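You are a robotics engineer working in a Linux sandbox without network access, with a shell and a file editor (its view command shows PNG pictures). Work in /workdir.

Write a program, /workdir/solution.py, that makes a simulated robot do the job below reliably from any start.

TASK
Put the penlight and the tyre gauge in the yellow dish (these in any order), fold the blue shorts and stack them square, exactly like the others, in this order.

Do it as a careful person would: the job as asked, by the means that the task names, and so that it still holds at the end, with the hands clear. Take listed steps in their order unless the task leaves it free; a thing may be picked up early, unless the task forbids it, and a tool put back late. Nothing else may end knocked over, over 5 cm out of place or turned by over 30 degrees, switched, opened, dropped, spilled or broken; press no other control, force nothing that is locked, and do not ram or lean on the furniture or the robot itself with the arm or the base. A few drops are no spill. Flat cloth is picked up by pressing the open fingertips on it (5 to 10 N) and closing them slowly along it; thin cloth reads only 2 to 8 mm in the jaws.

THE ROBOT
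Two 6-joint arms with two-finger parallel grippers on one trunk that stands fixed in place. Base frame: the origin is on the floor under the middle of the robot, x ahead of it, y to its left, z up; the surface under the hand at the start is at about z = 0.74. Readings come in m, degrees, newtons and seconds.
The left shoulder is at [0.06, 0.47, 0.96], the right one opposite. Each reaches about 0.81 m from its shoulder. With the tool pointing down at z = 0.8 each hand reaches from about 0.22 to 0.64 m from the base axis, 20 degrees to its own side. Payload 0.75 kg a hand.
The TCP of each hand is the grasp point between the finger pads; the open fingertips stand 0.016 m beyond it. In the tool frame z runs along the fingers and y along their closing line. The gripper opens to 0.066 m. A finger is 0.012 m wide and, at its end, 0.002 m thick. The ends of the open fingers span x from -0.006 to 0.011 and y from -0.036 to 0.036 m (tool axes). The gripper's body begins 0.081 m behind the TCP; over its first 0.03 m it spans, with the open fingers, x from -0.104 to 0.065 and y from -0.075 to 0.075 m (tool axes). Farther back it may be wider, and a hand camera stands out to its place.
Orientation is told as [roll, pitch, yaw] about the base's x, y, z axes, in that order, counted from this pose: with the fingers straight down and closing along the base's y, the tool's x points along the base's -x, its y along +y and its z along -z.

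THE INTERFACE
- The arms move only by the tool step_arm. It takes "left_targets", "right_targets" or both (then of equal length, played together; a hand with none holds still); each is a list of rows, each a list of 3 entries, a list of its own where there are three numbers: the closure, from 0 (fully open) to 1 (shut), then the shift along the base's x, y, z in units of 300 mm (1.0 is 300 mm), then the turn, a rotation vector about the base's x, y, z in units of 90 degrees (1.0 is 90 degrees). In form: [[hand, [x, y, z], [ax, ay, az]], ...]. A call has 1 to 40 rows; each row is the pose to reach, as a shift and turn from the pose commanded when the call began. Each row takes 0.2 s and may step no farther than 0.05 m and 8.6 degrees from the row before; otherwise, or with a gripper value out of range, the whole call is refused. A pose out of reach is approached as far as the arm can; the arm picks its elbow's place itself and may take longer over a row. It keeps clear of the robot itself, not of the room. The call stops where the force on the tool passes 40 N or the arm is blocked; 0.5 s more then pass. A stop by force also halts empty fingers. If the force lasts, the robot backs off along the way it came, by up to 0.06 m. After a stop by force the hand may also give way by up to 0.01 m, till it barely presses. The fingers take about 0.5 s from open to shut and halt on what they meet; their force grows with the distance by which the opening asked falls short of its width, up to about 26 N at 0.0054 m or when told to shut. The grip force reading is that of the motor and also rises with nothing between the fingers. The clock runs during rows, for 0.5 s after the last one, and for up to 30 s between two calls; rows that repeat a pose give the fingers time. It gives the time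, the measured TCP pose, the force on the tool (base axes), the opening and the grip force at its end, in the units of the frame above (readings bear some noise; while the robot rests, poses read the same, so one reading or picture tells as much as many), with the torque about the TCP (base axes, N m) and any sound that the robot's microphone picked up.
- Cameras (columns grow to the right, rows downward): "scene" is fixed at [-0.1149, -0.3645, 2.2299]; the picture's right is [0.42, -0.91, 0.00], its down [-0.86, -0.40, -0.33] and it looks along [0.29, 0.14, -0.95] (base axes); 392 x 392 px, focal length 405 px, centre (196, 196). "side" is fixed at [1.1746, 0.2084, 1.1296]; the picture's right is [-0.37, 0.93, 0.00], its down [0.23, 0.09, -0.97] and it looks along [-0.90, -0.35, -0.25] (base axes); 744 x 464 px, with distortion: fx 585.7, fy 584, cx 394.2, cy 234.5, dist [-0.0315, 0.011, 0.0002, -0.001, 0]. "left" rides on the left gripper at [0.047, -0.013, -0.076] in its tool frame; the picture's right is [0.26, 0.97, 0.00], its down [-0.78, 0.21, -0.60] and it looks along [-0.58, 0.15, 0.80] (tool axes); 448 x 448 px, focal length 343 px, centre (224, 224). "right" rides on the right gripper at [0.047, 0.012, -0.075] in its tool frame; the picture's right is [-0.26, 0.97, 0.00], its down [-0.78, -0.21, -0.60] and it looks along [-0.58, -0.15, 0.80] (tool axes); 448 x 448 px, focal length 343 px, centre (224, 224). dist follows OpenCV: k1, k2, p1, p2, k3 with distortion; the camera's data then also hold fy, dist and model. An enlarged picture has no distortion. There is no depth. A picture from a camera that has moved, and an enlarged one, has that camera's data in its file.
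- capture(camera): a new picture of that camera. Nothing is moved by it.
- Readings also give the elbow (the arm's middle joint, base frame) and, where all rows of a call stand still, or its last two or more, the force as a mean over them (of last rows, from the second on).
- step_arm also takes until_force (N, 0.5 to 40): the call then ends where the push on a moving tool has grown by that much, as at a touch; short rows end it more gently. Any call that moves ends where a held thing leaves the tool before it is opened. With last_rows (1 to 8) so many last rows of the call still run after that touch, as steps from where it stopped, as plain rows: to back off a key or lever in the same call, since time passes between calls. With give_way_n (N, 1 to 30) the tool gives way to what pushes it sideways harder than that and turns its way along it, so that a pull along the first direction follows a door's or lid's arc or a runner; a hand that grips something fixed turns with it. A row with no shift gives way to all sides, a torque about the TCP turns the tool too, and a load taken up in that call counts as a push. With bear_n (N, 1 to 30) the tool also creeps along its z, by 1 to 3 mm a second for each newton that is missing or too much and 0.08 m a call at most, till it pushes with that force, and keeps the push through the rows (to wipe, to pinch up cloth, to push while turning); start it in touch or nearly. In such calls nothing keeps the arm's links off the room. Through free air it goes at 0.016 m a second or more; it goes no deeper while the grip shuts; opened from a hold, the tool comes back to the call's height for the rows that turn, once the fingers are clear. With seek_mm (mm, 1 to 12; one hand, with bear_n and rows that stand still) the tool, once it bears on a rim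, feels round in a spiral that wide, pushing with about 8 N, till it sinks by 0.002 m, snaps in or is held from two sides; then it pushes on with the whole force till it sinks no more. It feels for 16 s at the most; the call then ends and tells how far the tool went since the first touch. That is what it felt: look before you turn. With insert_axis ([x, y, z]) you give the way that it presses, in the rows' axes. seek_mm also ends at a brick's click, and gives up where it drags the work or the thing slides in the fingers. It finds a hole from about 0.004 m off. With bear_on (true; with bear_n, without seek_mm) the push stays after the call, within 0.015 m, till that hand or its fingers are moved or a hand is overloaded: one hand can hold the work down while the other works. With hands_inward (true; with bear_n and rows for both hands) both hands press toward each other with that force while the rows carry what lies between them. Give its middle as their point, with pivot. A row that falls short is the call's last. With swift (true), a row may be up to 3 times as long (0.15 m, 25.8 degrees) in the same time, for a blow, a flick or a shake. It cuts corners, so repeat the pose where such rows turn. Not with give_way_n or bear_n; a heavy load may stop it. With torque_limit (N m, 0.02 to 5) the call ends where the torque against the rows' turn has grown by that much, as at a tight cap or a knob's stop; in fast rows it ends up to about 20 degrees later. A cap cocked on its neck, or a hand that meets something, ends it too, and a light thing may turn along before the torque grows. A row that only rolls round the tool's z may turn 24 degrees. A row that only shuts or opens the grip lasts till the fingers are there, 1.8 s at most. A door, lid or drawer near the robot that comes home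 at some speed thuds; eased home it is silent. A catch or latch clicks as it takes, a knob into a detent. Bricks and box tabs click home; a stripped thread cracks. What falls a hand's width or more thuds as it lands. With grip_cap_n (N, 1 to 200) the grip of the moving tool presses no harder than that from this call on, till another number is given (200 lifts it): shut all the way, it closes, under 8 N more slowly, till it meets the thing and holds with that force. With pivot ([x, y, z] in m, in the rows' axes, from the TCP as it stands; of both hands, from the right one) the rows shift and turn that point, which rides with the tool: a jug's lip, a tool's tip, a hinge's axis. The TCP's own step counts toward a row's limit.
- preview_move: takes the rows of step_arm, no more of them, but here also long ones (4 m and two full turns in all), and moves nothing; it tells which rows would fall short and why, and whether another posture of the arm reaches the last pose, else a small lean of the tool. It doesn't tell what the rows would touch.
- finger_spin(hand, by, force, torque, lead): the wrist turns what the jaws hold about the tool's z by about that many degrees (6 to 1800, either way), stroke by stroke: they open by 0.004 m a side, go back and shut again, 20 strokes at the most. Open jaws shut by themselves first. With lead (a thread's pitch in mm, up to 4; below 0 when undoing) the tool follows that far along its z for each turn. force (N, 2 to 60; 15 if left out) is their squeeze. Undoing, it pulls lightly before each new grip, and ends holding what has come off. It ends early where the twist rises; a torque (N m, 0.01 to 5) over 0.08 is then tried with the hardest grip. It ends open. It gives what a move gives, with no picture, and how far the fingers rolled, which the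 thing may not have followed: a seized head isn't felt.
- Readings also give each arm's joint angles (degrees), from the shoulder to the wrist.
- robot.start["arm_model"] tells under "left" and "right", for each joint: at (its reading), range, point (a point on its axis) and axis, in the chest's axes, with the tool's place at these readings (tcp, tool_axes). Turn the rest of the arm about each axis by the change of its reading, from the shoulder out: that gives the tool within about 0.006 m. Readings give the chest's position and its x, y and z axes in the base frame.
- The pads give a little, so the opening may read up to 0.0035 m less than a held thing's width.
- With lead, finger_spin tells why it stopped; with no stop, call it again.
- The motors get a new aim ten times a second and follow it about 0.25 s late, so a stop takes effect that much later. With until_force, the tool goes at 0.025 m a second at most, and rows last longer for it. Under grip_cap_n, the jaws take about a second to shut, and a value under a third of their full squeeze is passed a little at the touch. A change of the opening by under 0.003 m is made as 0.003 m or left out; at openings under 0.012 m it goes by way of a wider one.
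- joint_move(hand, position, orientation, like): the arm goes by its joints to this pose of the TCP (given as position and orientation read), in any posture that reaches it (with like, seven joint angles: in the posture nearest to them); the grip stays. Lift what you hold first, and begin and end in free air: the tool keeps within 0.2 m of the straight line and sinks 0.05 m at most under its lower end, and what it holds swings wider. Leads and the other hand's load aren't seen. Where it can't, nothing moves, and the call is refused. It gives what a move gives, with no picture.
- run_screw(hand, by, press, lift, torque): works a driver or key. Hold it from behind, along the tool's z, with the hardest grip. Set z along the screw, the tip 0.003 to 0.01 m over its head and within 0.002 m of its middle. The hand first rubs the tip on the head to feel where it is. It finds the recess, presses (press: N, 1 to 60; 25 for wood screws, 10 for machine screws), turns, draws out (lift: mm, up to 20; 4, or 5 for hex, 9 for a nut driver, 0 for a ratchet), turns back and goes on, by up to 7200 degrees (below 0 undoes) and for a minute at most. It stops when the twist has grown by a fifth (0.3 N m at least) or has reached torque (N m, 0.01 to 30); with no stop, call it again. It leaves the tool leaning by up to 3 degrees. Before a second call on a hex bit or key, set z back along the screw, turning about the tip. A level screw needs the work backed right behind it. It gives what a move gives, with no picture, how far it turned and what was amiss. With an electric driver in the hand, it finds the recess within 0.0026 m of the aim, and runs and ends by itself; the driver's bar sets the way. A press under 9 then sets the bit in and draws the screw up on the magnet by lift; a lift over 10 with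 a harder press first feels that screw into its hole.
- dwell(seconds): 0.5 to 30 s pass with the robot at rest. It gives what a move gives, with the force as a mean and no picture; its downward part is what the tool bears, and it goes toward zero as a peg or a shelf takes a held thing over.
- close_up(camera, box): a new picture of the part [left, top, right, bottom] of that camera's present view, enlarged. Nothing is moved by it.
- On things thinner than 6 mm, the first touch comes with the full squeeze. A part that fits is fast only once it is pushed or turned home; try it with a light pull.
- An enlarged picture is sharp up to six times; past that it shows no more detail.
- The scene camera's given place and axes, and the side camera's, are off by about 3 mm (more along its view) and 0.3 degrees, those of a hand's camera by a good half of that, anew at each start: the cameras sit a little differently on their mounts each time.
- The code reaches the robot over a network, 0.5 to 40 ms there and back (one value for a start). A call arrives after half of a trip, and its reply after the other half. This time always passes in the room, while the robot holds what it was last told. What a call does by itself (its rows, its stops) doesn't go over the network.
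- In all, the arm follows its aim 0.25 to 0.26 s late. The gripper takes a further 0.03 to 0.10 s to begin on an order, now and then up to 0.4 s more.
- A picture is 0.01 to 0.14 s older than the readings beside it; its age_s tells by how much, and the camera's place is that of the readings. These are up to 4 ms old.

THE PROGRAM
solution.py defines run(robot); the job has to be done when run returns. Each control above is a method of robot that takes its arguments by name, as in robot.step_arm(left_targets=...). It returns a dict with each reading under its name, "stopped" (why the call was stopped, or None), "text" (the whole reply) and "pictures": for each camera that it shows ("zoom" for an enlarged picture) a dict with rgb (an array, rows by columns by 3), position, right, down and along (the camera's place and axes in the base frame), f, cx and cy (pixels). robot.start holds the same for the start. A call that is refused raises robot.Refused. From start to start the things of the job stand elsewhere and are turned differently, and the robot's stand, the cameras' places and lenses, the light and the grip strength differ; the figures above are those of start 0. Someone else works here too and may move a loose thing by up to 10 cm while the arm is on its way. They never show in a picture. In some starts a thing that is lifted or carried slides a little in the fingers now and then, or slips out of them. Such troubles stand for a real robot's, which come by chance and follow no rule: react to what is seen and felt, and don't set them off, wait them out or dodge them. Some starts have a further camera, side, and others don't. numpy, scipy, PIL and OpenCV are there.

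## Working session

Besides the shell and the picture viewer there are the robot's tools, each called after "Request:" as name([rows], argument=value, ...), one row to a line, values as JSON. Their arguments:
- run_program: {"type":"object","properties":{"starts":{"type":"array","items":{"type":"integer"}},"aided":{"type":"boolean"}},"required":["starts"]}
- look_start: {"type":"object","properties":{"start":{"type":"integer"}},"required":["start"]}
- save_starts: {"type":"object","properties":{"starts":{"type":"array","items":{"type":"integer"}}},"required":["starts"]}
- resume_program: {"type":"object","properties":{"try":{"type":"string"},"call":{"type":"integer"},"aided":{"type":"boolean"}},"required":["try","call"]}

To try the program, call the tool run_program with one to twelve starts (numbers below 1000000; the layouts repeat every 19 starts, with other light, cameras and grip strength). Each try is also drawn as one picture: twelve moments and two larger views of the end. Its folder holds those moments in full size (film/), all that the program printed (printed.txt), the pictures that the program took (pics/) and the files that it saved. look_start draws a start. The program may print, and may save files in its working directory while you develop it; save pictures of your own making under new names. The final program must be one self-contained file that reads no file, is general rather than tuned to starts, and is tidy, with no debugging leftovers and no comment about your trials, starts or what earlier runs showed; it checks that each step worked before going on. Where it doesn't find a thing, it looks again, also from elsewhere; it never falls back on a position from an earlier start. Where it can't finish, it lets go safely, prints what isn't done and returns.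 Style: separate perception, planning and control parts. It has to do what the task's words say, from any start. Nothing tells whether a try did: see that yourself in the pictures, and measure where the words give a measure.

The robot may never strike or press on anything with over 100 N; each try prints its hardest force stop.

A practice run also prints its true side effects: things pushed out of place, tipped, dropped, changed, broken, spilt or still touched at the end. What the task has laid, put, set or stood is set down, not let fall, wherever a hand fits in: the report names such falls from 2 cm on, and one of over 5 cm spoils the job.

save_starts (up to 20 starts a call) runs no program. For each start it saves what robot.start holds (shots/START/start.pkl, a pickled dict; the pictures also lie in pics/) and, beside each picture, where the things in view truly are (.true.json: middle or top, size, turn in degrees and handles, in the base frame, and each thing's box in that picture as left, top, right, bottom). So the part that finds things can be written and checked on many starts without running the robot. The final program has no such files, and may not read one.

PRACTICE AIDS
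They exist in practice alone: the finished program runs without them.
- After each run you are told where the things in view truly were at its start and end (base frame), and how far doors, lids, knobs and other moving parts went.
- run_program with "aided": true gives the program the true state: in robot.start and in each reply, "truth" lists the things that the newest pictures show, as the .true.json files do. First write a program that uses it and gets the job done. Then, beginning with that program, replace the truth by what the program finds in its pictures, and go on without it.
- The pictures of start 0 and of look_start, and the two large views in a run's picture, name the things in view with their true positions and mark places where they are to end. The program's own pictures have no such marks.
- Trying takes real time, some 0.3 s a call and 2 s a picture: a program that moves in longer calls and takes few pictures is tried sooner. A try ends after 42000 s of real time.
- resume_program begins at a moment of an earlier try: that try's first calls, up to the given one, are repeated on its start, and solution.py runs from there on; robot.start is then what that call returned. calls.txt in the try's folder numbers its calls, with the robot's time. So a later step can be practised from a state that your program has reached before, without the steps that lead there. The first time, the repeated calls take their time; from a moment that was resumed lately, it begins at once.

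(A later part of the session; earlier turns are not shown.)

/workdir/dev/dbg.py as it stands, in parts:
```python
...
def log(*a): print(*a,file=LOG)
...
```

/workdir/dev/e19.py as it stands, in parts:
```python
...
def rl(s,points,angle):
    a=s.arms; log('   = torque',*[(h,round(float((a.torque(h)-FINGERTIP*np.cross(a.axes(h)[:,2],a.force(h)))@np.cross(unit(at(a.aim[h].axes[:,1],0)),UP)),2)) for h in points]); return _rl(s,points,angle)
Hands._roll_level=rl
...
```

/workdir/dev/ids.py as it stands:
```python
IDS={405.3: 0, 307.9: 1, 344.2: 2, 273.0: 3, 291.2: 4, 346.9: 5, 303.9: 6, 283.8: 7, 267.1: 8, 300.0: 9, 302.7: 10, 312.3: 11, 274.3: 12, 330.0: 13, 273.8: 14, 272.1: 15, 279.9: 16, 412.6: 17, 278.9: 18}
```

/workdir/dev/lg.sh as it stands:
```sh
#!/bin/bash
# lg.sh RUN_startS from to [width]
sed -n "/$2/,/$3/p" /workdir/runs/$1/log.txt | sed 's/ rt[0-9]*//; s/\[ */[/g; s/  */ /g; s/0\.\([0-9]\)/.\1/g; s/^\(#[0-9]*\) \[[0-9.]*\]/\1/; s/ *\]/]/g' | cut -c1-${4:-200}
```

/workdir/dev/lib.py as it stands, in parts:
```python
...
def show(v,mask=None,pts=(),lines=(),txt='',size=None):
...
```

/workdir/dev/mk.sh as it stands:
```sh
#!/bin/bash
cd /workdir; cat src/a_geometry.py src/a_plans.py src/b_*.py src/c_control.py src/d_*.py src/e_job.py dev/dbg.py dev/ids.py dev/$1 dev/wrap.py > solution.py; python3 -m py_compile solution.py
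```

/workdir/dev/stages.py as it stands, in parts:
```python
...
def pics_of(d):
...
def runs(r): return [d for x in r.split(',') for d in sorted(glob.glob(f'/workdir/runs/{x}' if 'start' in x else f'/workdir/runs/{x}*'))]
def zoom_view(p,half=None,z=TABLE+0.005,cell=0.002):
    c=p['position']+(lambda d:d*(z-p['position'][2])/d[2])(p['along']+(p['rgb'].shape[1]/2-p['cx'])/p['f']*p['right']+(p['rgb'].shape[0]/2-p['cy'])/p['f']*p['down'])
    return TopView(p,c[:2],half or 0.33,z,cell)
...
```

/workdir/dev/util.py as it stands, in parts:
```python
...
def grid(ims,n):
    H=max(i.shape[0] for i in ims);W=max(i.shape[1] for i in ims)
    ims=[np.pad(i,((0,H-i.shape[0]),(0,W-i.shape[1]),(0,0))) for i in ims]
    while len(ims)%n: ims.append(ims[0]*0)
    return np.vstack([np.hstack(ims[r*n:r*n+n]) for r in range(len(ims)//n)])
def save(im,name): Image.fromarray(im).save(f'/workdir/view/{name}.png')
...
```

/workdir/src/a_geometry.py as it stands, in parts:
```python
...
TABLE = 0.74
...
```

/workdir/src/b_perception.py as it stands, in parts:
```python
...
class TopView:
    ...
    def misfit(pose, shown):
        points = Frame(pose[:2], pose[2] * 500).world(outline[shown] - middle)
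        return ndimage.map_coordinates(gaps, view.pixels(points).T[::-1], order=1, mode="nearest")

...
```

View /workdir/view/a.png

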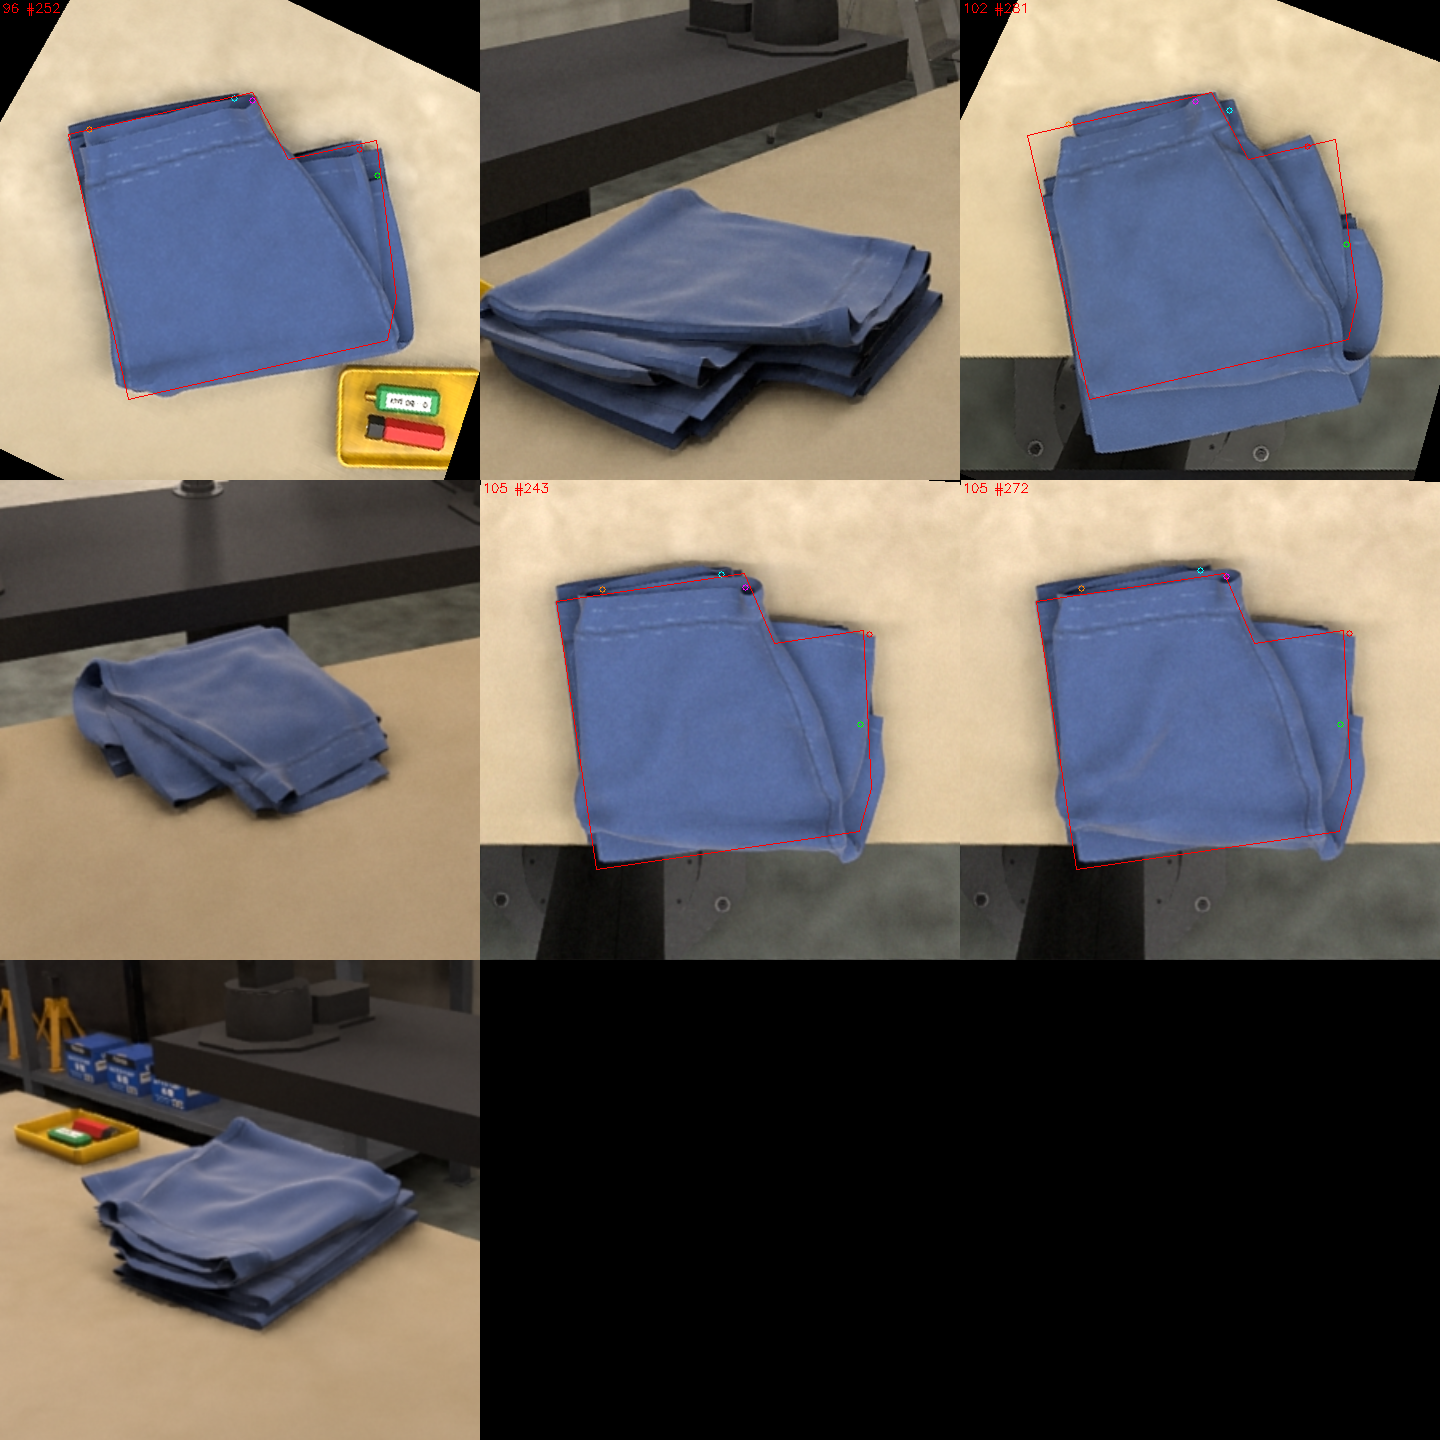

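```bash
cd /workdir
for s in 96 97 102 105 99 104 113; do echo "== $s"; dev/lg.sh 028_start$s 'STAGE halved' 'STAGE packed' 230 | grep -E "torque|shut<|pinch<|fold_across|lay<|stretch" | sed 's/ e\[[^]]*\]//g; s/<[a-z_]*//; s/= torque//' | awk '/stretch/{l=$0;next}{if(l){print l;l=""}print}' | cut -c1-130; done
```

```text
== 96
  ('left', .49) ('right', -.31)
  ('left', -.19) ('right', .21)
  ('left', .39) ('right', .13)
#201 shut | l [.267 -.025 .761] F[1 0 10] o.0076 g17 y-7 t10 | r [.473 -.045 .76] F[-4 -4 12] o.0079 g29 y-7 t9
#202 pinch | l [.264 -.017 .805] F[0 0 -2] o.005 g29 y-8 t9 | r [.464 -.054 .806] F[-1 -1 -3] o.0076 g27 y-7 t7
#203 fold_across | l [.456 .067 1.064] F[-3 2 -4] o.0047 g29 y-85 t18 | r [.454 -.134 1.069] F[-2 -1 -4] o.0068 g26 y-85 t3
#205 stretch | l [.457 .069 1.057] F[-1 -1 -4] o.0047 g29 y-86 t18 | r [.454 -.141 1.069] F[-4 0 -5] o.0068 g26 y-85 t3
#206 lay | l [.695 .122 1.064] F[-7 3 -3] o.0047 g28 y-86 t58 | r [.695 -.083 1.068] F[-5 -3 -1] o.0065 g25 y-86 t69
#207 lay | l [.301 .126 .769] F[3 -7 4] o.0047 g29 y-86 t1 | r [.298 -.086 .772] F[4 7 4] o.0061 g23 y-85 t1
#208 fold_across | l [.254 .309 .769] F[3 -6 0] o.0047 g30 y-81 t1 | r [.269 .097 .773] F[-3 -6 2] o.0058 g22 y-81 t9
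#209 release | r [.269 .095 .769] F[-2 -7 0] o.045 g0 y-81 t9
== 97
  ('left', .34) ('right', -.35)
  ('left', .24) ('right', -.31)
  ('left', -.1) ('right', -.28)
#219 shut | l [.367 -.031 .771] F[-1 -1 12] o.006 g20 y-8 t46 | r [.559 -.045 .763] F[-1 -2 10] o.0036 g28 y10 t30
#220 pinch | l [.364 -.029 .818] F[0 -1 -3] o.006 g20 y-9 t44 | r [.55 -.053 .811] F[0 0 -2] o.0034 g27 y11 t26
#228 shut | r [.554 -.041 .764] F[-1 0 13] o.0077 g17 y10 t30
#229 pinch | r [.546 -.048 .81] F[0 0 -3] o.007 g15 y11 t26
#230 fold_across | l [.551 .044 1.081] F[-6 4 -4] o.0055 g19 y-93 t39 | r [.559 -.129 1.063] F[0 0 -3] o.0067 g14 y-75 t28
#234 stretch | l [.548 .063 1.061] F[0 -6 -2] o.0055 g18 y-94 t37 | r [.553 -.15 1.066] F[1 6 -2] o.0067 g14 y-74 t28
#235 lay | l [.697 .117 1.077] F[-2 0 0] o.0055 g19 y-93 t59 | r [.698 -.083 1.076] F[-6 -3 -2] o.0067 g14 y-75 t69
#236 lay | l [.399 .12 .772] F[4 -6 4] o.0055 g18 y-93 t1 | r [.396 -.087 .775] F[4 7 2] o.0065 g14 y-75 t1
#237 fold_across | l [.369 .299 .774] F[4 -4 0] o.0055 g18 y-88 t1 | r [.392 .095 .78] F[-4 -4 2] o.0062 g12 y-70 t24
#238 release | r [.39 .096 .78] F[-1 -1 0] o.0451 g0 y-70 t24
== 102
  ('left', .3) ('right', -.29)
  ('left', -.28) ('right', .14)
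  ('left', -.2) ('right', -.07)
#223 shut | l [.301 -.031 .759] F[-1 4 13] o.0068 g25 y-11 t26 | r [.488 -.062 .762] F[-4 -4 10] o.003 g32 y-9 t13
#224 pinch | l [.297 -.022 .801] F[0 0 -2] o.0065 g28 y-11 t23 | r [.481 -.068 .809] F[-1 0 -2] o.003 g32 y-9 t11
#231 shut | r [.48 -.052 .763] F[-2 0 16] o.008 g23 y-9 t13
#232 pinch | r [.474 -.059 .809] F[-1 -1 -3] o.0068 g27 y-9 t12
#233 fold_across | l [.479 .047 1.072] F[-5 4 -4] o.0061 g26 y-88 t29 | r [.485 -.129 1.059] F[0 0 -4] o.0065 g27 y-87 t12
#235 stretch | l [.482 .053 1.058] F[-1 1 -2] o.0061 g26 y-88 t28 | r [.483 -.137 1.063] F[-2 0 -4] o.0065 g27 y-87 t13
#236 lay | l [.689 .112 1.065] F[-7 5 -3] o.0065 g26 y-88 t59 | r [.69 -.072 1.07] F[-8 -5 -4] o.0061 g31 y-88 t69
#237 lay | l [.356 .115 .77] F[4 -6 7] o.0065 g26 y-88 t11 | r [.354 -.075 .773] F[5 7 3] o.0061 g31 y-87 t1
#238 fold_across | l [.328 .305 .769] F[2 -7 2] o.0061 g26 y-83 t1 | r [.342 .116 .775] F[-4 -3 3] o.0061 g29 y-83 t24
#239 release | r [.342 .117 .775] F[-2 -2 1] o.0448 g0 y-83 t24
== 105
  ('left', -.22) ('right', .05)
  ('left', .37) ('right', -.35)
  ('left', .22) ('right', -.24)
#196 shut | l [.311 -.021 .762] F[-1 2 12] o.0073 g21 y-6 t37 | r [.506 -.037 .761] F[0 -1 10] o.0066 g16 y-0 t21
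#197 pinch | l [.307 -.014 .811] F[2 -3 -2] o.0056 g17 y-6 t36 | r [.498 -.045 .806] F[-1 -1 -2] o.0063 g16 y-0 t18
#198 fold_across | l [.499 .067 1.067] F[0 0 -1] o.0049 g27 y-86 t28 | r [.503 -.122 1.062] F[3 4 -1] o.0053 g27 y-81 t18
#200 stretch | l [.496 .068 1.06] F[-2 -1 -4] o.0049 g27 y-87 t28 | r [.499 -.126 1.064] F[-2 2 -4] o.0053 g27 y-81 t18
#201 lay | l [.691 .115 1.063] F[-7 4 -3] o.0046 g27 y-87 t58 | r [.693 -.075 1.071] F[-2 -1 -1] o.0053 g27 y-82 t69
#202 lay | l [.35 .116 .773] F[5 -7 6] o.0049 g27 y-86 t6 | r [.349 -.078 .775] F[4 7 2] o.0053 g27 y-82 t5
#203 fold_across | l [.326 .304 .774] F[4 -5 7] o.0049 g26 y-82 t1 | r [.341 .11 .776] F[-3 -5 2] o.0049 g27 y-77 t19
#204 release | r [.341 .112 .776] F[-2 -3 1] o.0448 g0 y-77 t19
== 99
  ('left', -.2) ('right', -.29)
  ('left', .4) ('right', .26)
  ('left', .13) ('right', -.03)
#210 shut | l [.303 -.025 .762] F[-1 1 13] o.0099 g20 y-8 t25 | r [.501 -.051 .761] F[2 2 12] o.008 g20 y-7 t17
#211 pinch | l [.3 -.015 .806] F[0 0 -3] o.0046 g21 y-8 t23 | r [.493 -.057 .81] F[-1 0 -3] o.0072 g18 y-7 t15
#212 fold_across | l [.491 .062 1.071] F[-5 5 -4] o.0042 g21 y-85 t24 | r [.491 -.133 1.087] F[-3 -2 -2] o.0027 g8 y-84 t15
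#214 stretch | l [.494 .064 1.055] F[-2 0 -4] o.0042 g21 y-85 t23 | r [.492 -.137 1.069] F[3 4 0] o.0027 g9 y-84 t13
#215 lay | l [.695 .12 1.061] F[-6 3 -3] o.0042 g21 y-85 t58 | r [.691 -.077 1.079] F[-6 -4 -2] o.0027 g8 y-85 t69
#216 lay | l [.346 .122 .766] F[4 -8 2] o.0042 g21 y-85 t1 | r [.344 -.083 .772] F[4 9 0] o.0027 g9 y-85 t4
#217 fold_across | l [.324 .31 .767] F[2 -5 0] o.0042 g21 y-80 t1 | r [.339 .106 .775] F[-4 -6 1] o.0027 g8 y-80 t19
#218 release | r [.339 .107 .775] F[-1 -2 0] o.0445 g0 y-80 t19
== 104
  ('left', .19) ('right', -.16)
  ('left', -.33) ('right', .25)
  ('left', -.11) ('right', .06)
#317 shut | l [.27 -.029 .763] F[0 2 15] o.0082 g19 y-8 t13 | r [.463 -.05 .76] F[-3 -2 13] o.0102 g20 y-7 t5
#318 pinch | l [.267 -.021 .807] F[0 1 -3] o.0058 g14 y-8 t12 | r [.457 -.056 .808] F[0 0 -1] o.0095 g18 y-7 t4
#319 fold_across | l [.452 .057 1.071] F[-5 5 -5] o.0054 g13 y-87 t19 | r [.455 -.135 1.083] F[-1 -1 -1] o.0031 g4 y-86 t4
#322 stretch | l [.449 .068 1.057] F[-1 -4 -4] o.0054 g13 y-88 t18 | r [.453 -.147 1.069] F[1 5 -3] o.0031 g4 y-86 t3
#323 lay | l [.699 .126 1.06] F[-6 2 -3] o.0058 g14 y-87 t58 | r [.697 -.085 1.075] F[-6 -4 -2] o.0031 g5 y-87 t69
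#324 lay | l [.302 .126 .77] F[4 -8 5] o.0054 g13 y-87 t1 | r [.297 -.089 .771] F[2 9 -2] o.0031 g5 y-86 t2
#325 fold_across | l [.256 .306 .77] F[2 -6 2] o.0054 g13 y-82 t1 | r [.272 .094 .778] F[-3 -4 2] o.0031 g5 y-81 t4
#326 release | r [.272 .094 .776] F[0 2 0] o.0449 g0 y-81 t4
== 113
  ('left', -.08) ('right', -.02)
  ('left', .48) ('right', .43)
  ('left', .12) ('right', .11)
#226 shut | l [.267 -.027 .762] F[-1 2 11] o.005 g30 y-8 t9 | r [.466 -.05 .761] F[-2 -1 11] o.009 g27 y-8 t5
#227 pinch | l [.263 -.013 .816] F[0 0 -4] o.0046 g29 y-8 t7 | r [.46 -.057 .811] F[2 2 -1] o.0084 g26 y-8 t3
#228 fold_across | l [.453 .07 1.077] F[-3 1 -5] o.0046 g29 y-85 t18 | r [.455 -.135 1.071] F[-1 -1 -2] o.0023 g33 y-85 t4
#230 stretch | l [.453 .073 1.067] F[-3 0 -4] o.0046 g28 y-85 t17 | r [.452 -.14 1.066] F[-3 2 -4] o.0023 g33 y-85 t3
#231 lay | l [.699 .128 1.07] F[-8 4 -4] o.0046 g28 y-85 t57 | r [.697 -.088 1.066] F[-7 -4 -2] o.0023 g33 y-85 t69
#232 lay | l [.298 .128 .778] F[3 -13 1] o.0048 g29 y-85 t1 | r [.297 -.085 .77] F[3 13 0] o.0023 g33 y-85 t1
#233 fold_across | l [.256 .31 .782] F[3 -10 0] o.0046 g28 y-80 t1 | r [.271 .095 .774] F[-4 -3 1] o.0023 g33 y-80 t5
#234 release | r [.272 .094 .771] F[0 -2 1] o.0449 g0 y-80 t5
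```

```bash
cd /workdir && for s in 95 111; do echo "== $s"; dev/lg.sh 028_start$s 'STAGE corner' 'SETBACK' 200 | awk '/SETBACK/{print;exit}{print}' | grep -v -E "_bear|park|press<|close_up|capture (left|right)" | sed 's/ e\[[^]]*\]//g; s/<[a-z_]*//' | cut -c1-190 | head -40; done; grep -h -B1 -E "^STAGE" runs/028_start96/log.txt | grep -o -E "\[[0-9.]+ rt[0-9]+\]|STAGE.*" | tr '\n' ' '; python3 dev/stages.py 028_start95,028_start111 250 6 corner:zoom:1 corner:left:0 corner:left:1 corner:zoom:2 corner:zoom:3 corner:zoom:4
```

```text
== 95
STAGE corner
#143 capture scene
#144 capture scene
 = find_tray Box(F([.676 .318] -6.7) .283x.221)
#147 hover | l [.636 .404 .814] F[-3 1 2] o.0453 g0 y-7 t4
 = tip_near ([.629, .43], [.192, -.981], .68427366)
#150 shut | l [.645 .407 .763] F[-2 0 10] o.0021 g29 y-7 t5
#151 pinch | l [.636 .408 .765] F[5 -1 -1] o.0021 g29 y-7 t2
#152 raise_clear | l [.641 .408 1.073] F[-2 0 -3] o.0021 g28 y-7 t22
#153 raise_clear | l [.517 .248 1.373] F[0 0 -4] o.0021 g29 y-27 t67
#154 trail_from_corner | l [.343 -.097 1.357] F[-1 6 -6] o.0021 g29 y-49 t94
#155 trail_from_corner | l [.349 .158 1.03] F[0 0 0] o.0018 g28 y-32 t2
#157 trail_from_corner | l [.345 -.101 1.36] F[-1 5 -5] o.0018 g28 y-3 t94
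#158 trail_from_corner | l [.35 .155 1.031] F[0 -1 0] o.0018 g28 y13 t2
#160 trail_from_corner | l [.342 -.1 1.361] F[-3 8 -8] o.0018 g28 y-104 t93
#161 trail_from_corner | l [.35 .159 1.029] F[1 -2 0] o.0018 g28 y-87 t1
#163 trail_from_corner | l [.341 -.1 1.361] F[-4 6 -8] o.0018 g29 y-164 t92
#164 trail_from_corner | l [.35 .158 1.03] F[0 -1 1] o.0018 g28 y-147 t1
#166 trail_from_corner | l [.346 -.098 1.359] F[-2 6 -8] o.0018 g28 y-50 t94
#167 trail_from_corner | l [.348 .159 1.029] F[1 -1 0] o.0015 g28 y-32 t1
#169 trail_from_corner | l [.344 -.098 1.36] F[-1 6 -6] o.0015 g28 y-29 t93
#170 trail_from_corner | l [.349 .157 1.029] F[0 -1 0] o.0018 g28 y-12 t2
#172 hover | r [.436 -.022 .815] F[-1 -1 0] o.045 g0 y65 t8
 = tip_near ([.456, -.014], [-.994, .107], .6086434)
#176 shut | r [.437 -.014 .765] F[-4 -4 13] o.003 g29 y66 t9
#177 pinch | r [.431 -.02 .773] F[-1 -2 -1] o.003 g29 y66 t6
#178 hang_by_waist | l [.461 .139 1.296] F[-5 2 -7] o.0018 g27 y-20 t49 | r [.46 -.139 1.3] F[-5 -2 -6] o.003 g29 y21 t50
#179 stretch | l [.47 .144 1.284] F[5 -5 5] o.0018 g28 y-20 t48 | r [.471 -.144 1.283] F[6 4 4] o.003 g29 y20 t48
#180 stretch | l [.47 .156 1.285] F[6 -5 5] o.0018 g28 y-20 t48 | r [.47 -.155 1.285] F[6 4 4] o.003 g29 y20 t48
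#181 stretch | l [.47 .169 1.285] F[4 -4 6] o.0018 g27 y-20 t48 | r [.471 -.166 1.286] F[6 3 4] o.003 g29 y20 t48
#182 stretch | l [.469 .181 1.286] F[5 -4 5] o.0018 g28 y-20 t48 | r [.471 -.179 1.288] F[6 3 5] o.003 g28 y20 t48
#183 stretch | l [.469 .193 1.286] F[6 -5 5] o.0018 g28 y-20 t49 | r [.471 -.191 1.288] F[5 4 4] o.003 g29 y20 t48
#184 spread_waistband | r [.47 -.194 1.292] F[3 2 3] o.0456 g0 y20 t49
SETBACK the waistband is not found
== 111
STAGE corner
#131 capture scene
#132 capture scene
 = find_tray Box(F([.732 .461] 22.0) .293x.229)
#135 hover | l [.656 .518 .81] F[-2 0 0] o.0451 g0 y22 t11
 = tip_near ([.637, .531], [.604, -.797], .665066)
#138 shut | l [.664 .516 .764] F[0 -2 11] o.0026 g33 y22 t13
#139 pinch | l [.659 .516 .773] F[-4 0 0] o.0026 g33 y22 t10
#140 raise_clear | l [.664 .514 1.067] F[-1 0 -3] o.0026 g33 y22 t27
#141 raise_clear | l [.507 .249 1.378] F[-2 1 -6] o.0026 g33 y-26 t69
#142 trail_from_corner | l [.345 -.1 1.354] F[-2 6 -7] o.0026 g33 y-49 t93
#143 trail_from_corner | l [.351 .157 1.026] F[0 0 0] o.0026 g33 y-32 t1
#145 trail_from_corner | l [.344 -.1 1.356] F[-2 6 -6] o.0026 g33 y-4 t93
#146 trail_from_corner | l [.35 .157 1.026] F[0 0 0] o.0026 g33 y13 t1
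#148 trail_from_corner | l [.343 -.1 1.355] F[-3 4 -5] o.0026 g33 y-104 t93
#149 trail_from_corner | l [.352 .156 1.025] F[0 0 -1] o.0026 g33 y-87 t1
#151 trail_from_corner | l [.343 -.101 1.356] F[-3 6 -6] o.0026 g33 y-164 t93
#152 trail_from_corner | l [.352 .157 1.026] F[0 0 0] o.0026 g33 y-147 t1
#154 trail_from_corner | l [.346 -.1 1.355] F[-2 6 -6] o.0026 g33 y-49 t93
#155 trail_from_corner | l [.35 .157 1.024] F[0 0 0] o.0026 g33 y-32 t1
#157 hover | r [.411 .056 .821] F[0 -2 2] o.0451 g0 y34 t28
 = tip_near None
#159 release | r [.411 .057 .821] F[-1 -2 1] o.0451 g0 y34 t29
#160 withdraw | r [.389 .042 .87] F[3 5 -1] o.0451 g0 y34 t27
#162 trail_from_corner | l [.347 -.099 1.356] F[-2 5 -5] o.0026 g34 y-29 t93
#163 trail_from_corner | l [.351 .157 1.026] F[-1 0 0] o.0026 g33 y-12 t1
SETBACK the waistband is not found
STAGE room STAGE corner [162.8 rt770] STAGE hung [223.8 rt1391] STAGE line [239.2 rt1618] STAGE halved [280.1 rt2071] STAGE packed STAGE fetched [352.3 rt3058] STAGE stacked STAGE off STAGE down [411.4 rt3558] STAGE corner STAGE down [515.4 rt4311] STAGE push STAGE pushed STAGE end 
```

```bash
cd /workdir && cat > dev/t_trail.py <<'EOF'
exec(open('/workdir/dev/stages.py').read().split("if __name__")[0])
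import ast
ims=[]; S=int(sys.argv[2])
for d in runs(sys.argv[1]):
    P=pics_of(d); k=0
    for q in P:
        if q['cam']=='zoom' and q['after'].startswith('trail_from'):
            m=re.search(r'cloth (\[\[.*\]\]) neck (\[.*?\])',q['line']); v=zoom_view(pic(q['file']),0.19,TABLE+0.01,0.0015); k+=1
            if k>int(sys.argv[4]): break
            C=np.array(ast.literal_eval(m[1])) if m else None
            ims.append(show(v,pts=[*C] if m else (),txt=f"{d.split('start')[1]} #{q['n']} z"+' '.join(f'{100*(c[2]-TABLE):.0f}' for c in C),size=S))
save(grid(ims,int(sys.argv[3])),'a')
EOF
python3 dev/t_trail.py 028_start95,028_start111 250 6 6
```

```text
(no output)
```

View /workdir/view/a.png

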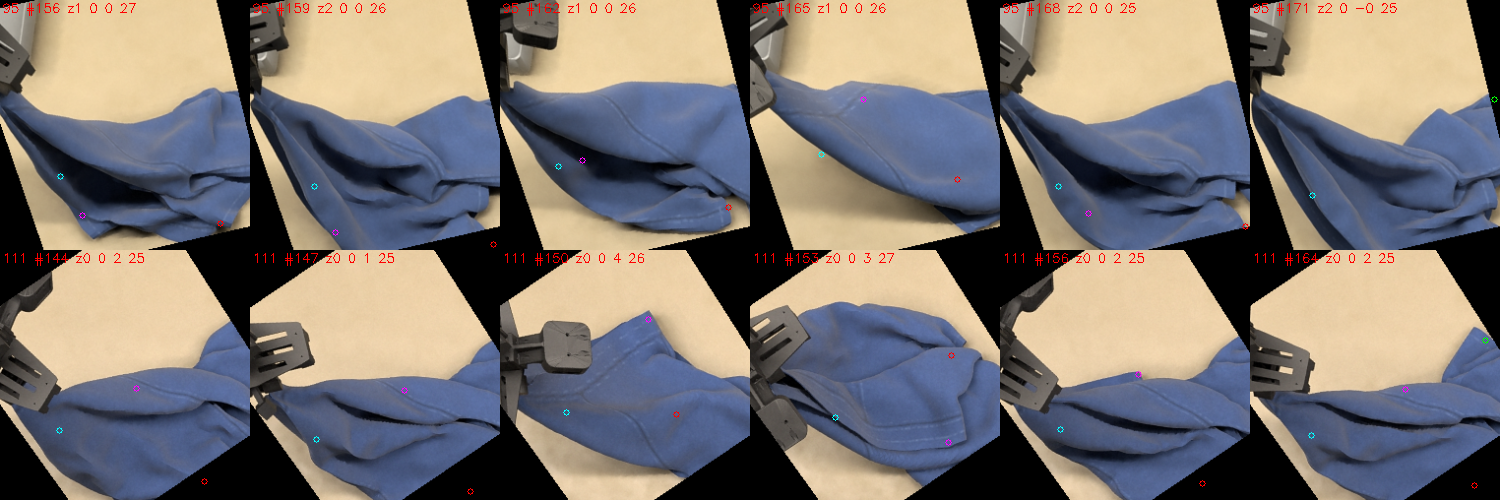

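```bash
cd /workdir && for s in 104 108 100; do echo "== $s"; dev/lg.sh 028_start$s 'STAGE hung' 'SETBACK' 200 | awk '/SETBACK/{print;exit}{print}' | grep -v -E "_bear|park|press<|close_up|capture (left|right)|_roll|torque|put_back" | sed 's/ e\[[^]]*\]//g; s/<[a-z_]*//' | cut -c1-150 | head -32; done;  python3 dev/stages.py 028_start104,028_start108,028_start100 250 6 hung:zoom:0 hung:right:0 hung:right:1 hung:right:2 hung:right:4 hung:zoom:1
```

```text
== 104
STAGE hung
#157 lay | l [.24 .143 1.263] F[-1 -2 -7] o.0024 g21 y-21 t15 | r [.242 -.176 1.274] F[-2 2 -7] o.0034 g21 y21 t15
#158 lay | l [.699 .143 .771] F[1 -1 1] o.0024 g21 y-21 t44 | r [.701 -.18 .784] F[0 1 1] o.0034 g21 y21 t40
#159 release | l [.701 .148 .769] F[1 -1 1] o.0445 g0 y-20 t45 | r [.701 -.183 .781] F[2 1 1] o.0449 g0 y21 t40
#160 withdraw | l [.662 .17 .807] F[5 -3 -1] o.0445 g0 y-20 t43 | r [.665 -.203 .819] F[6 2 -2] o.0449 g0 y20 t38
 = inner_hem_corners [[.27, -.095], [.256, -.033]]
#163 hover | r [.282 -.066 .834] F[1 -1 1] o.0656 g0 y13 t1
 = inner_hem_corners [[.278, -.089], [.262, -.034]]
#171 take_hems | r [.29 -.059 .758] F[0 -3 12] o.0241 g0 y13 t1
#172 take_hems | r [.284 -.07 .773] F[2 3 -2] o.0248 g0 y13 t2
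#173 take_hems | r [.286 -.066 .796] F[-1 0 -3] o.0248 g0 y13 t2
#174 hover | r [.286 -.065 .815] F[2 4 -3] o.0656 g0 y1 t1
 = inner_hem_corners [[.261, -.094], [.262, -.064]]
#182 take_hems | r [.28 -.076 .758] F[-1 0 10] o.0428 g1 y0 t1
#183 take_hems | r [.275 -.086 .773] F[1 3 -2] o.0452 g0 y0 t4
#184 take_hems | r [.277 -.081 .797] F[0 0 -2] o.0452 g0 y0 t4
#185 hover | r [.275 -.083 .815] F[3 4 -1] o.066 g0 y0 t1
 = inner_hem_corners [[.238, -.118], [.265, -.072]]
#192 take_hems | r [.271 -.095 .759] F[-1 -3 9] o.0255 g2 y-0 t2
#193 take_hems | r [.266 -.102 .777] F[1 2 -2] o.0275 g0 y-0 t4
#194 take_hems | r [.269 -.096 .797] F[0 0 -3] o.0275 g0 y-0 t4
#195 hover | r [.266 -.098 .817] F[2 4 -2] o.0656 g0 y-0 t1
 = inner_hem_corners [[.236, -.11], [.262, -.08]]
#203 take_hems | r [.269 -.093 .759] F[-2 -4 13] o.0425 g2 y-0 t1
#204 take_hems | r [.264 -.102 .776] F[3 4 -3] o.0452 g0 y-0 t4
#205 take_hems | r [.264 -.098 .796] F[0 0 -3] o.0452 g0 y-0 t4
#206 hover | r [.264 -.098 .818] F[2 4 -2] o.066 g0 y-0 t1
 = inner_hem_corners [[.235, -.11], [.263, -.082]]
#213 take_hems | r [.267 -.096 .759] F[0 -1 12] o.0449 g2 y0 t2
#214 take_hems | r [.262 -.105 .777] F[0 0 -3] o.0473 g0 y0 t4
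#215 take_hems | r [.267 -.096 .798] F[0 0 -2] o.0473 g0 y0 t4
#216 hover | r [.263 -.101 .819] F[2 4 -2] o.066 g0 y0 t1
== 108
STAGE hung
#157 lay | l [.363 .171 1.249] F[2 -6 -2] o.0026 g18 y-21 t23 | r [.357 -.131 1.246] F[-1 2 -5] o.003 g23 y20 t35
#158 lay | l [.683 .175 .768] F[-7 0 2] o.0026 g17 y-20 t34 | r [.688 -.125 .762] F[-1 4 4] o.0026 g23 y20 t46
#159 release | l [.682 .174 .766] F[6 -3 0] o.0451 g0 y-21 t34 | r [.688 -.125 .761] F[-3 -2 0] o.0451 g0 y20 t46
#160 withdraw | l [.659 .203 .816] F[7 -3 -1] o.0451 g0 y-20 t33 | r [.652 -.16 .791] F[6 2 -2] o.0451 g0 y20 t43
 = inner_hem_corners [[.316, -.003], [.316, .035]]
#163 hover | r [.33 .012 .826] F[-2 -3 1] o.0659 g0 y0 t2
 = inner_hem_corners [[.296, -.001], [.306, .039]]
#175 take_hems | r [.312 .027 .717] F[-9 2 7] o.0337 g0 y1 t5
#176 take_hems | r [.331 .008 .772] F[2 4 -2] o.034 g0 y0 t7
#177 take_hems | r [.322 .017 .797] F[0 0 -2] o.034 g0 y0 t8
#178 hover | r [.314 .012 .806] F[4 6 -1] o.0659 g0 y0 t3
 = inner_hem_corners [[.304, .012], [.306, .022]]
#189 shut | r [.315 .02 .729] F[-9 2 10] o.0067 g10 y1 t4
#190 shut | r [.314 .021 .729] F[0 2 -1] o.0104 g0 y1 t4
#191 shut | r [.314 .021 .729] F[-1 1 -1] o.0037 g6 y1 t4
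#192 shut | r [.314 .021 .729] F[-1 -4 1] o.0078 g0 y1 t4
#193 shut | r [.314 .021 .729] F[0 1 0] o.0026 g16 y1 t4
#194 pinch | r [.311 .013 .755] F[3 5 -2] o.0026 g17 y0 t6
#199 hover | r [.317 .01 .806] F[3 6 -1] o.0659 g0 y-1 t3
 = inner_hem_corners [[.293, .004], [.289, .042]]
#215 take_hems | r [.305 .025 .664] F[-5 -4 2] o.0363 g1 y-1 t4
#216 take_hems | r [.311 .017 .776] F[0 0 -1] o.0359 g0 y-2 t2
#217 take_hems | r [.311 .021 .799] F[-1 0 -2] o.0359 g0 y-2 t2
#218 hover | r [.306 .015 .812] F[-1 -2 -1] o.0659 g0 y0 t2
 = inner_hem_corners None
#234 shut | r [.306 .026 .659] F[0 3 2] o.0 g18 y0 t4
#235 pinch | r [.3 .013 .686] F[0 0 -2] o.0 g18 y0 t6
#244 hover | r [.303 .017 .806] F[3 6 -2] o.0659 g0 y0 t3
 = inner_hem_corners None
#260 shut | r [.306 .025 .659] F[-3 0 3] o.0 g17 y0 t4
#261 pinch | r [.3 .014 .685] F[3 6 -2] o.0 g17 y0 t6
== 100
STAGE hung
#175 lay | l [.241 .143 1.262] F[-3 0 -8] o.0024 g20 y-21 t15 | r [.247 -.178 1.268] F[-1 4 -5] o.0048 g13 y21 t13
#176 lay | l [.697 .138 .77] F[1 -4 0] o.0024 g20 y-21 t44 | r [.699 -.18 .786] F[2 5 1] o.0048 g14 y21 t40
#177 release | l [.701 .149 .767] F[-4 2 1] o.0449 g0 y-20 t44 | r [.703 -.189 .784] F[1 1 0] o.0445 g0 y20 t40
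#178 withdraw | l [.662 .17 .805] F[6 -3 -1] o.0449 g0 y-21 t42 | r [.663 -.204 .824] F[7 3 -1] o.0445 g0 y20 t37
 = inner_hem_corners [[.268, -.059], [.264, -.029]]
#181 hover | r [.283 -.046 .822] F[-1 -2 0] o.0656 g0 y4 t0
 = inner_hem_corners [[.267, -.055], [.259, -.022]]
#188 take_hems | r [.281 -.037 .759] F[0 -1 14] o.0405 g0 y4 t1
#189 take_hems | r [.276 -.048 .77] F[2 4 -2] o.0411 g0 y4 t2
#190 take_hems | r [.279 -.044 .796] F[-1 -1 -2] o.0411 g0 y4 t3
#191 hover | r [.278 -.042 .803] F[3 5 -2] o.066 g0 y1 t2
 = inner_hem_corners [[.265, -.043], [.258, -.038]]
#198 shut | r [.28 -.038 .759] F[0 0 12] o.0048 g20 y0 t1
#199 pinch | r [.276 -.047 .777] F[0 -1 -3] o.0048 g20 y0 t3
#200 draw_waist_near | r [.241 -.006 .885] F[0 -2 -4] o.0048 g20 y0 t3
 = far_edge F([.655 -.03] -1.1)
#202 draw_waist_near | r [.241 -.003 .934] F[0 0 -4] o.0048 g20 y0 t3
 = far_edge F([.623 -.025] -.6)
#204 draw_waist_near | r [.242 .001 .987] F[0 -1 -4] o.0048 g21 y0 t3
 = far_edge F([.578 -.03] 15.9)
SETBACK the left hand does not reach [.55 -.04 .76]
```

View /workdir/view/a.png

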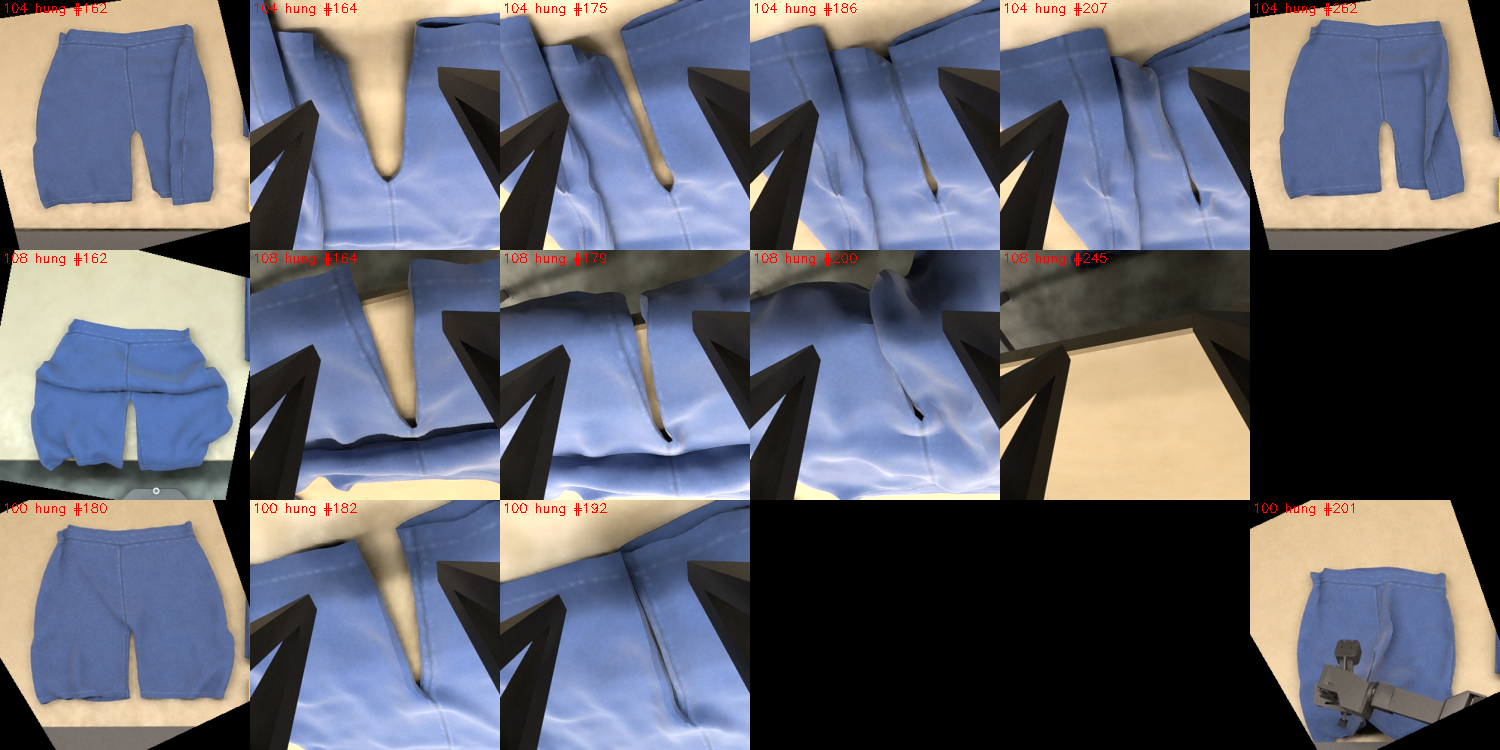

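```bash
cd /workdir && cat > dev/t_re.py <<'EOF'
exec(open('/workdir/dev/stages.py').read().split("if __name__")[0])
import ast
ims=[]; S=int(sys.argv[2])
for d in runs(sys.argv[1]):
    P=pics_of(d); L=open(d+'/log.txt').read().split('\n'); last=None
    for j,q in enumerate(P):
        m=re.search(r'cloth (\[\[.*\]\]) neck (\[.*?\])',q['line'])
        if m: last=np.array(ast.literal_eval(m[1]))
        if q['stage']=='corner' and q['cam']=='zoom' and not q['after'].startswith('trail') and 'find_tray' not in q['next'] and j+1<len(P) and P[j+1]['cam'] in('left','right') and any(x['stage']=='down' or x['stage']=='hung' for x in P[:j]) or (q['stage']=='corner' and q['cam']=='zoom' and 'find_tray' not in q['next'] and 'find_tray' not in P[j-1]['next'] and not q['after'].startswith('trail')):
            v=zoom_view(pic(q['file']),0.4,TABLE+0.01,0.0015); t=P[j+1]['next'] if j+1<len(P) else ''; m=re.search(r'tip_near \(\[(.*?)\]',t)
            T=np.array([float(x) for x in m[1].split(',')]) if m else None
            ims.append(show(v,pts=[*last,None,T],txt=f"{d.split('start')[1]} #{q['n']} {P[j+1]['cam']}",size=S))
save(grid(ims,int(sys.argv[3])),'a')
EOF
python3 dev/t_re.py 028 300 5; for s in 95 96 99 100 111 113; do echo "== $s"; awk '/STAGE corner/{n++} n>=2' runs/028_start$s/log.txt | grep -E "pinch<pinch_tip|close_up scene cloth|SETB" | sed 's/ rt[0-9]*//; s/  */ /g; s/0\.\([0-9]\)/.\1/g; s/ e\[[^]]*\]//; s/neck.*//' | cut -c1-140| head -4; done
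```

```text
== 95
#199 [272.9] pinch<pinch_tip | l [ .329 -.143 .759] F[ 3 -7 -1] o.0027 g29 y-94 t39
#204 close_up scene cloth [[.216, -.096, .719], [.276, .062, .834], [.344, -.069, .748], [.328, .071, .743]] 
#207 close_up scene cloth [[.213, -.092, .711], [.276, .069, .839], [.334, -.084, .751], [.334, .054, .743]] 
#210 close_up scene cloth [[.239, -.092, .742], [.291, .068, .825], [.353, -.079, .761], [.371, .049, .743]] 
== 96
#293 [44.0] pinch<pinch_tip | l [.441 .033 .761] F[ 3 -2 -2] o.0032 g29 y-23 t3
#298 close_up scene cloth [[.347, -.001, .744], [.334, .161, 1.017], [.398, -.147, .751], [.431, .007, .743]] 
#306 close_up scene cloth [[.26, -.127, .741], [.335, .15, 1.016], [.401, -.041, .741], [.236, -.062, .742]] 
#309 close_up scene cloth [[.28, -.068, .741], [.349, .168, 1.017], [.304, -.143, .818], [.444, -.058, .742]] 
== 99
#236 [344.0] pinch<pinch_tip | l [.53 .122 .765] F[-2 1 -1] o.0046 g21 y14 t7
#241 close_up scene cloth [[.468, -.061, .742], [.38, .035, .741], [.357, .152, 1.022], [.228, .07, .729]] 
#244 close_up scene cloth [[.421, -.062, .741], [.34, .007, .742], [.367, .16, 1.017], [.233, .048, .728]] 
#247 close_up scene cloth [[.453, -.136, .741], [.399, .037, .744], [.347, .151, 1.018], [.291, .103, .742]] 
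== 100
#220 [285.5] pinch<pinch_tip | r [ .407 -.157 .764] F[ 0 -1 -2] o.0061 g20 y-45 t3
#234 [313.0] pinch<pinch_tip | l [.431 .12 .761] F[ 2 -2 -1] o.0037 g20 y-59 t2
#239 close_up scene cloth [[.361, -.178, .749], [.317, -.128, .746], [.339, .22, .879], [.351, .184, .841]] 
#242 close_up scene cloth [[.393, -.168, .752], [.345, -.14, .754], [.306, .21, .88], [.327, .178, .841]] 
== 111
#178 [238.4] pinch<pinch_tip | l [ .287 -.058 .765] F[ 1 -2 -1] o.0029 g33 y-93 t3
#183 close_up scene cloth [[.359, .123, .949], [.453, -.096, .741], [.345, -.097, .742], [.303, .049, .742]] 
#186 close_up scene cloth [[.363, .119, .943], [.448, -.122, .742], [.338, -.096, .742], [.317, .03, .742]] 
#189 close_up scene cloth [[.335, .127, .955], [.391, -.227, .742], [.398, -.112, .741], [.34, .018, .741]] 
== 113
#254 [355.7] pinch<pinch_tip | l [.274 .225 .789] F[ 2 -3 -3] o.0034 g33 y-115 t2
#259 close_up scene cloth [[.316, .049, .811], [.414, .098, .785], [.222, .019, .743], [.349, -.023, .741]] 
#262 close_up scene cloth [[.386, .036, .816], [.446, .113, .794], [.207, -.001, .745], [.326, -.06, .741]] 
SETBACK the right hand does not reach [.44 .13 .76]
```

View /workdir/view/a.png

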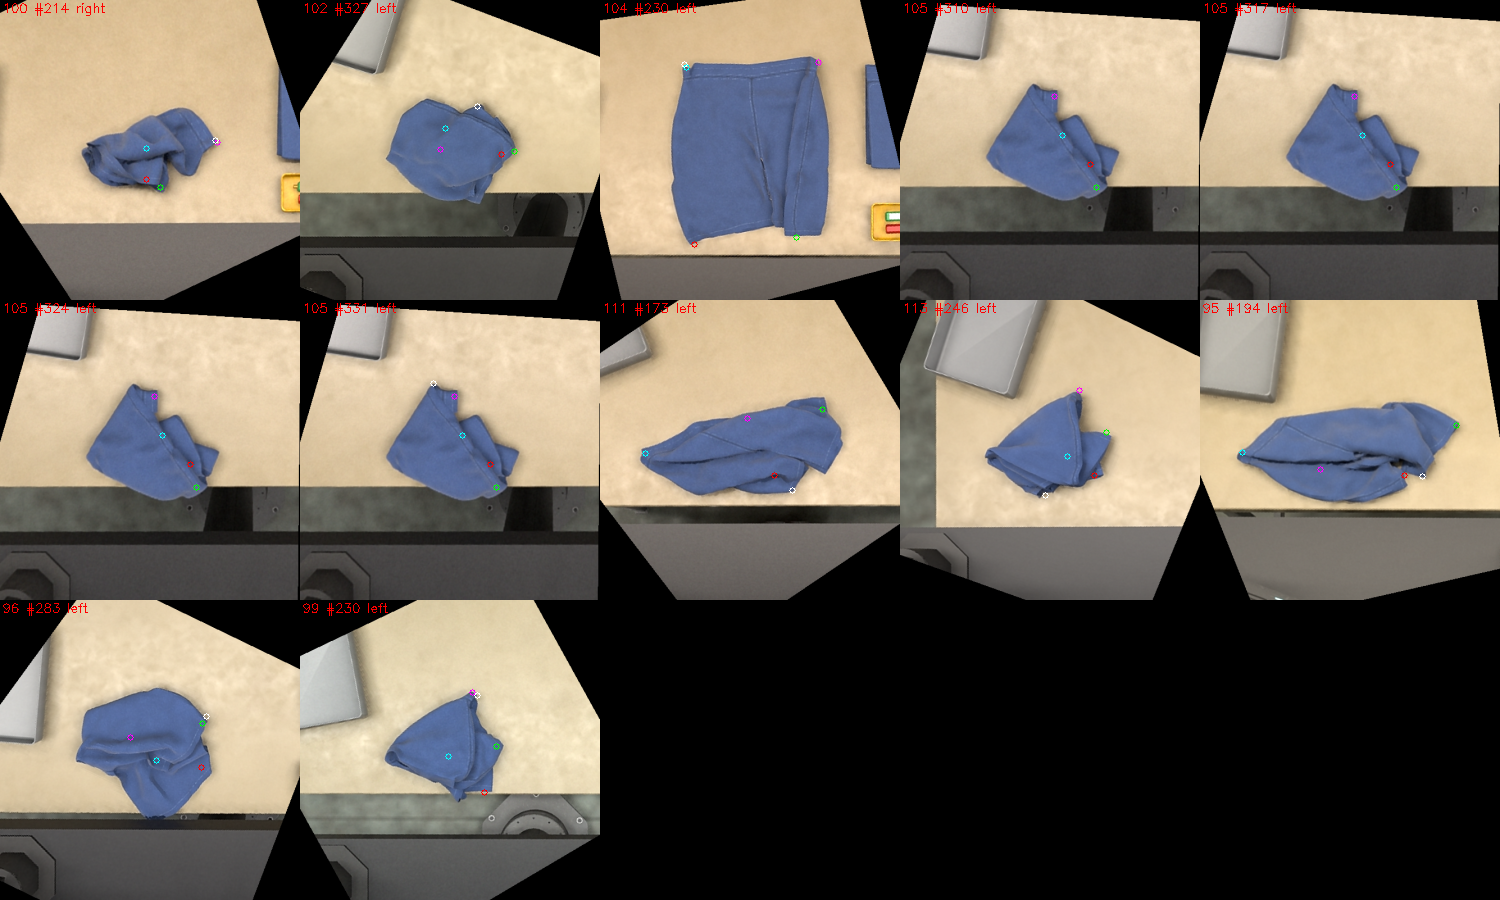

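```bash
cd /workdir && cat > dev/e20.py <<'EOF'
def main(r):
    t=time.time(); r.dwell(seconds=20); print('T',time.strftime('%X',time.gmtime(t)),time.strftime('%X',time.gmtime()))
EOF
dev/mk.sh e20.py; head -5 runs/028_start96/calls.txt; grep -n -B1 "STAGE halved" runs/028_start{96,97,99,102,104,105,113}/log.txt | grep withdraw | cut -c1-70
```

```text
1 5.6 s step_arm
2 5.6 s capture
3 5.6 s capture
4 5.7 s capture
5 5.8 s close_up
runs/028_start96/log.txt-246-#191 [239.2 rt1618] withdraw<release | l 
runs/028_start97/log.txt-266-#210 [284.0 rt1989] withdraw<release | l 
runs/028_start99/log.txt-256-#200 [269.0 rt1946] withdraw<release | l 
runs/028_start102/log.txt-274-#212 [274.6 rt2070] withdraw<release | l
runs/028_start104/log.txt-394-#307 [406.7 rt2740] withdraw<release | l
runs/028_start105/log.txt-241-#187 [252.3 rt1855] withdraw<release | l
runs/028_start113/log.txt-278-#217 [278.8 rt1953] withdraw<release | l
```

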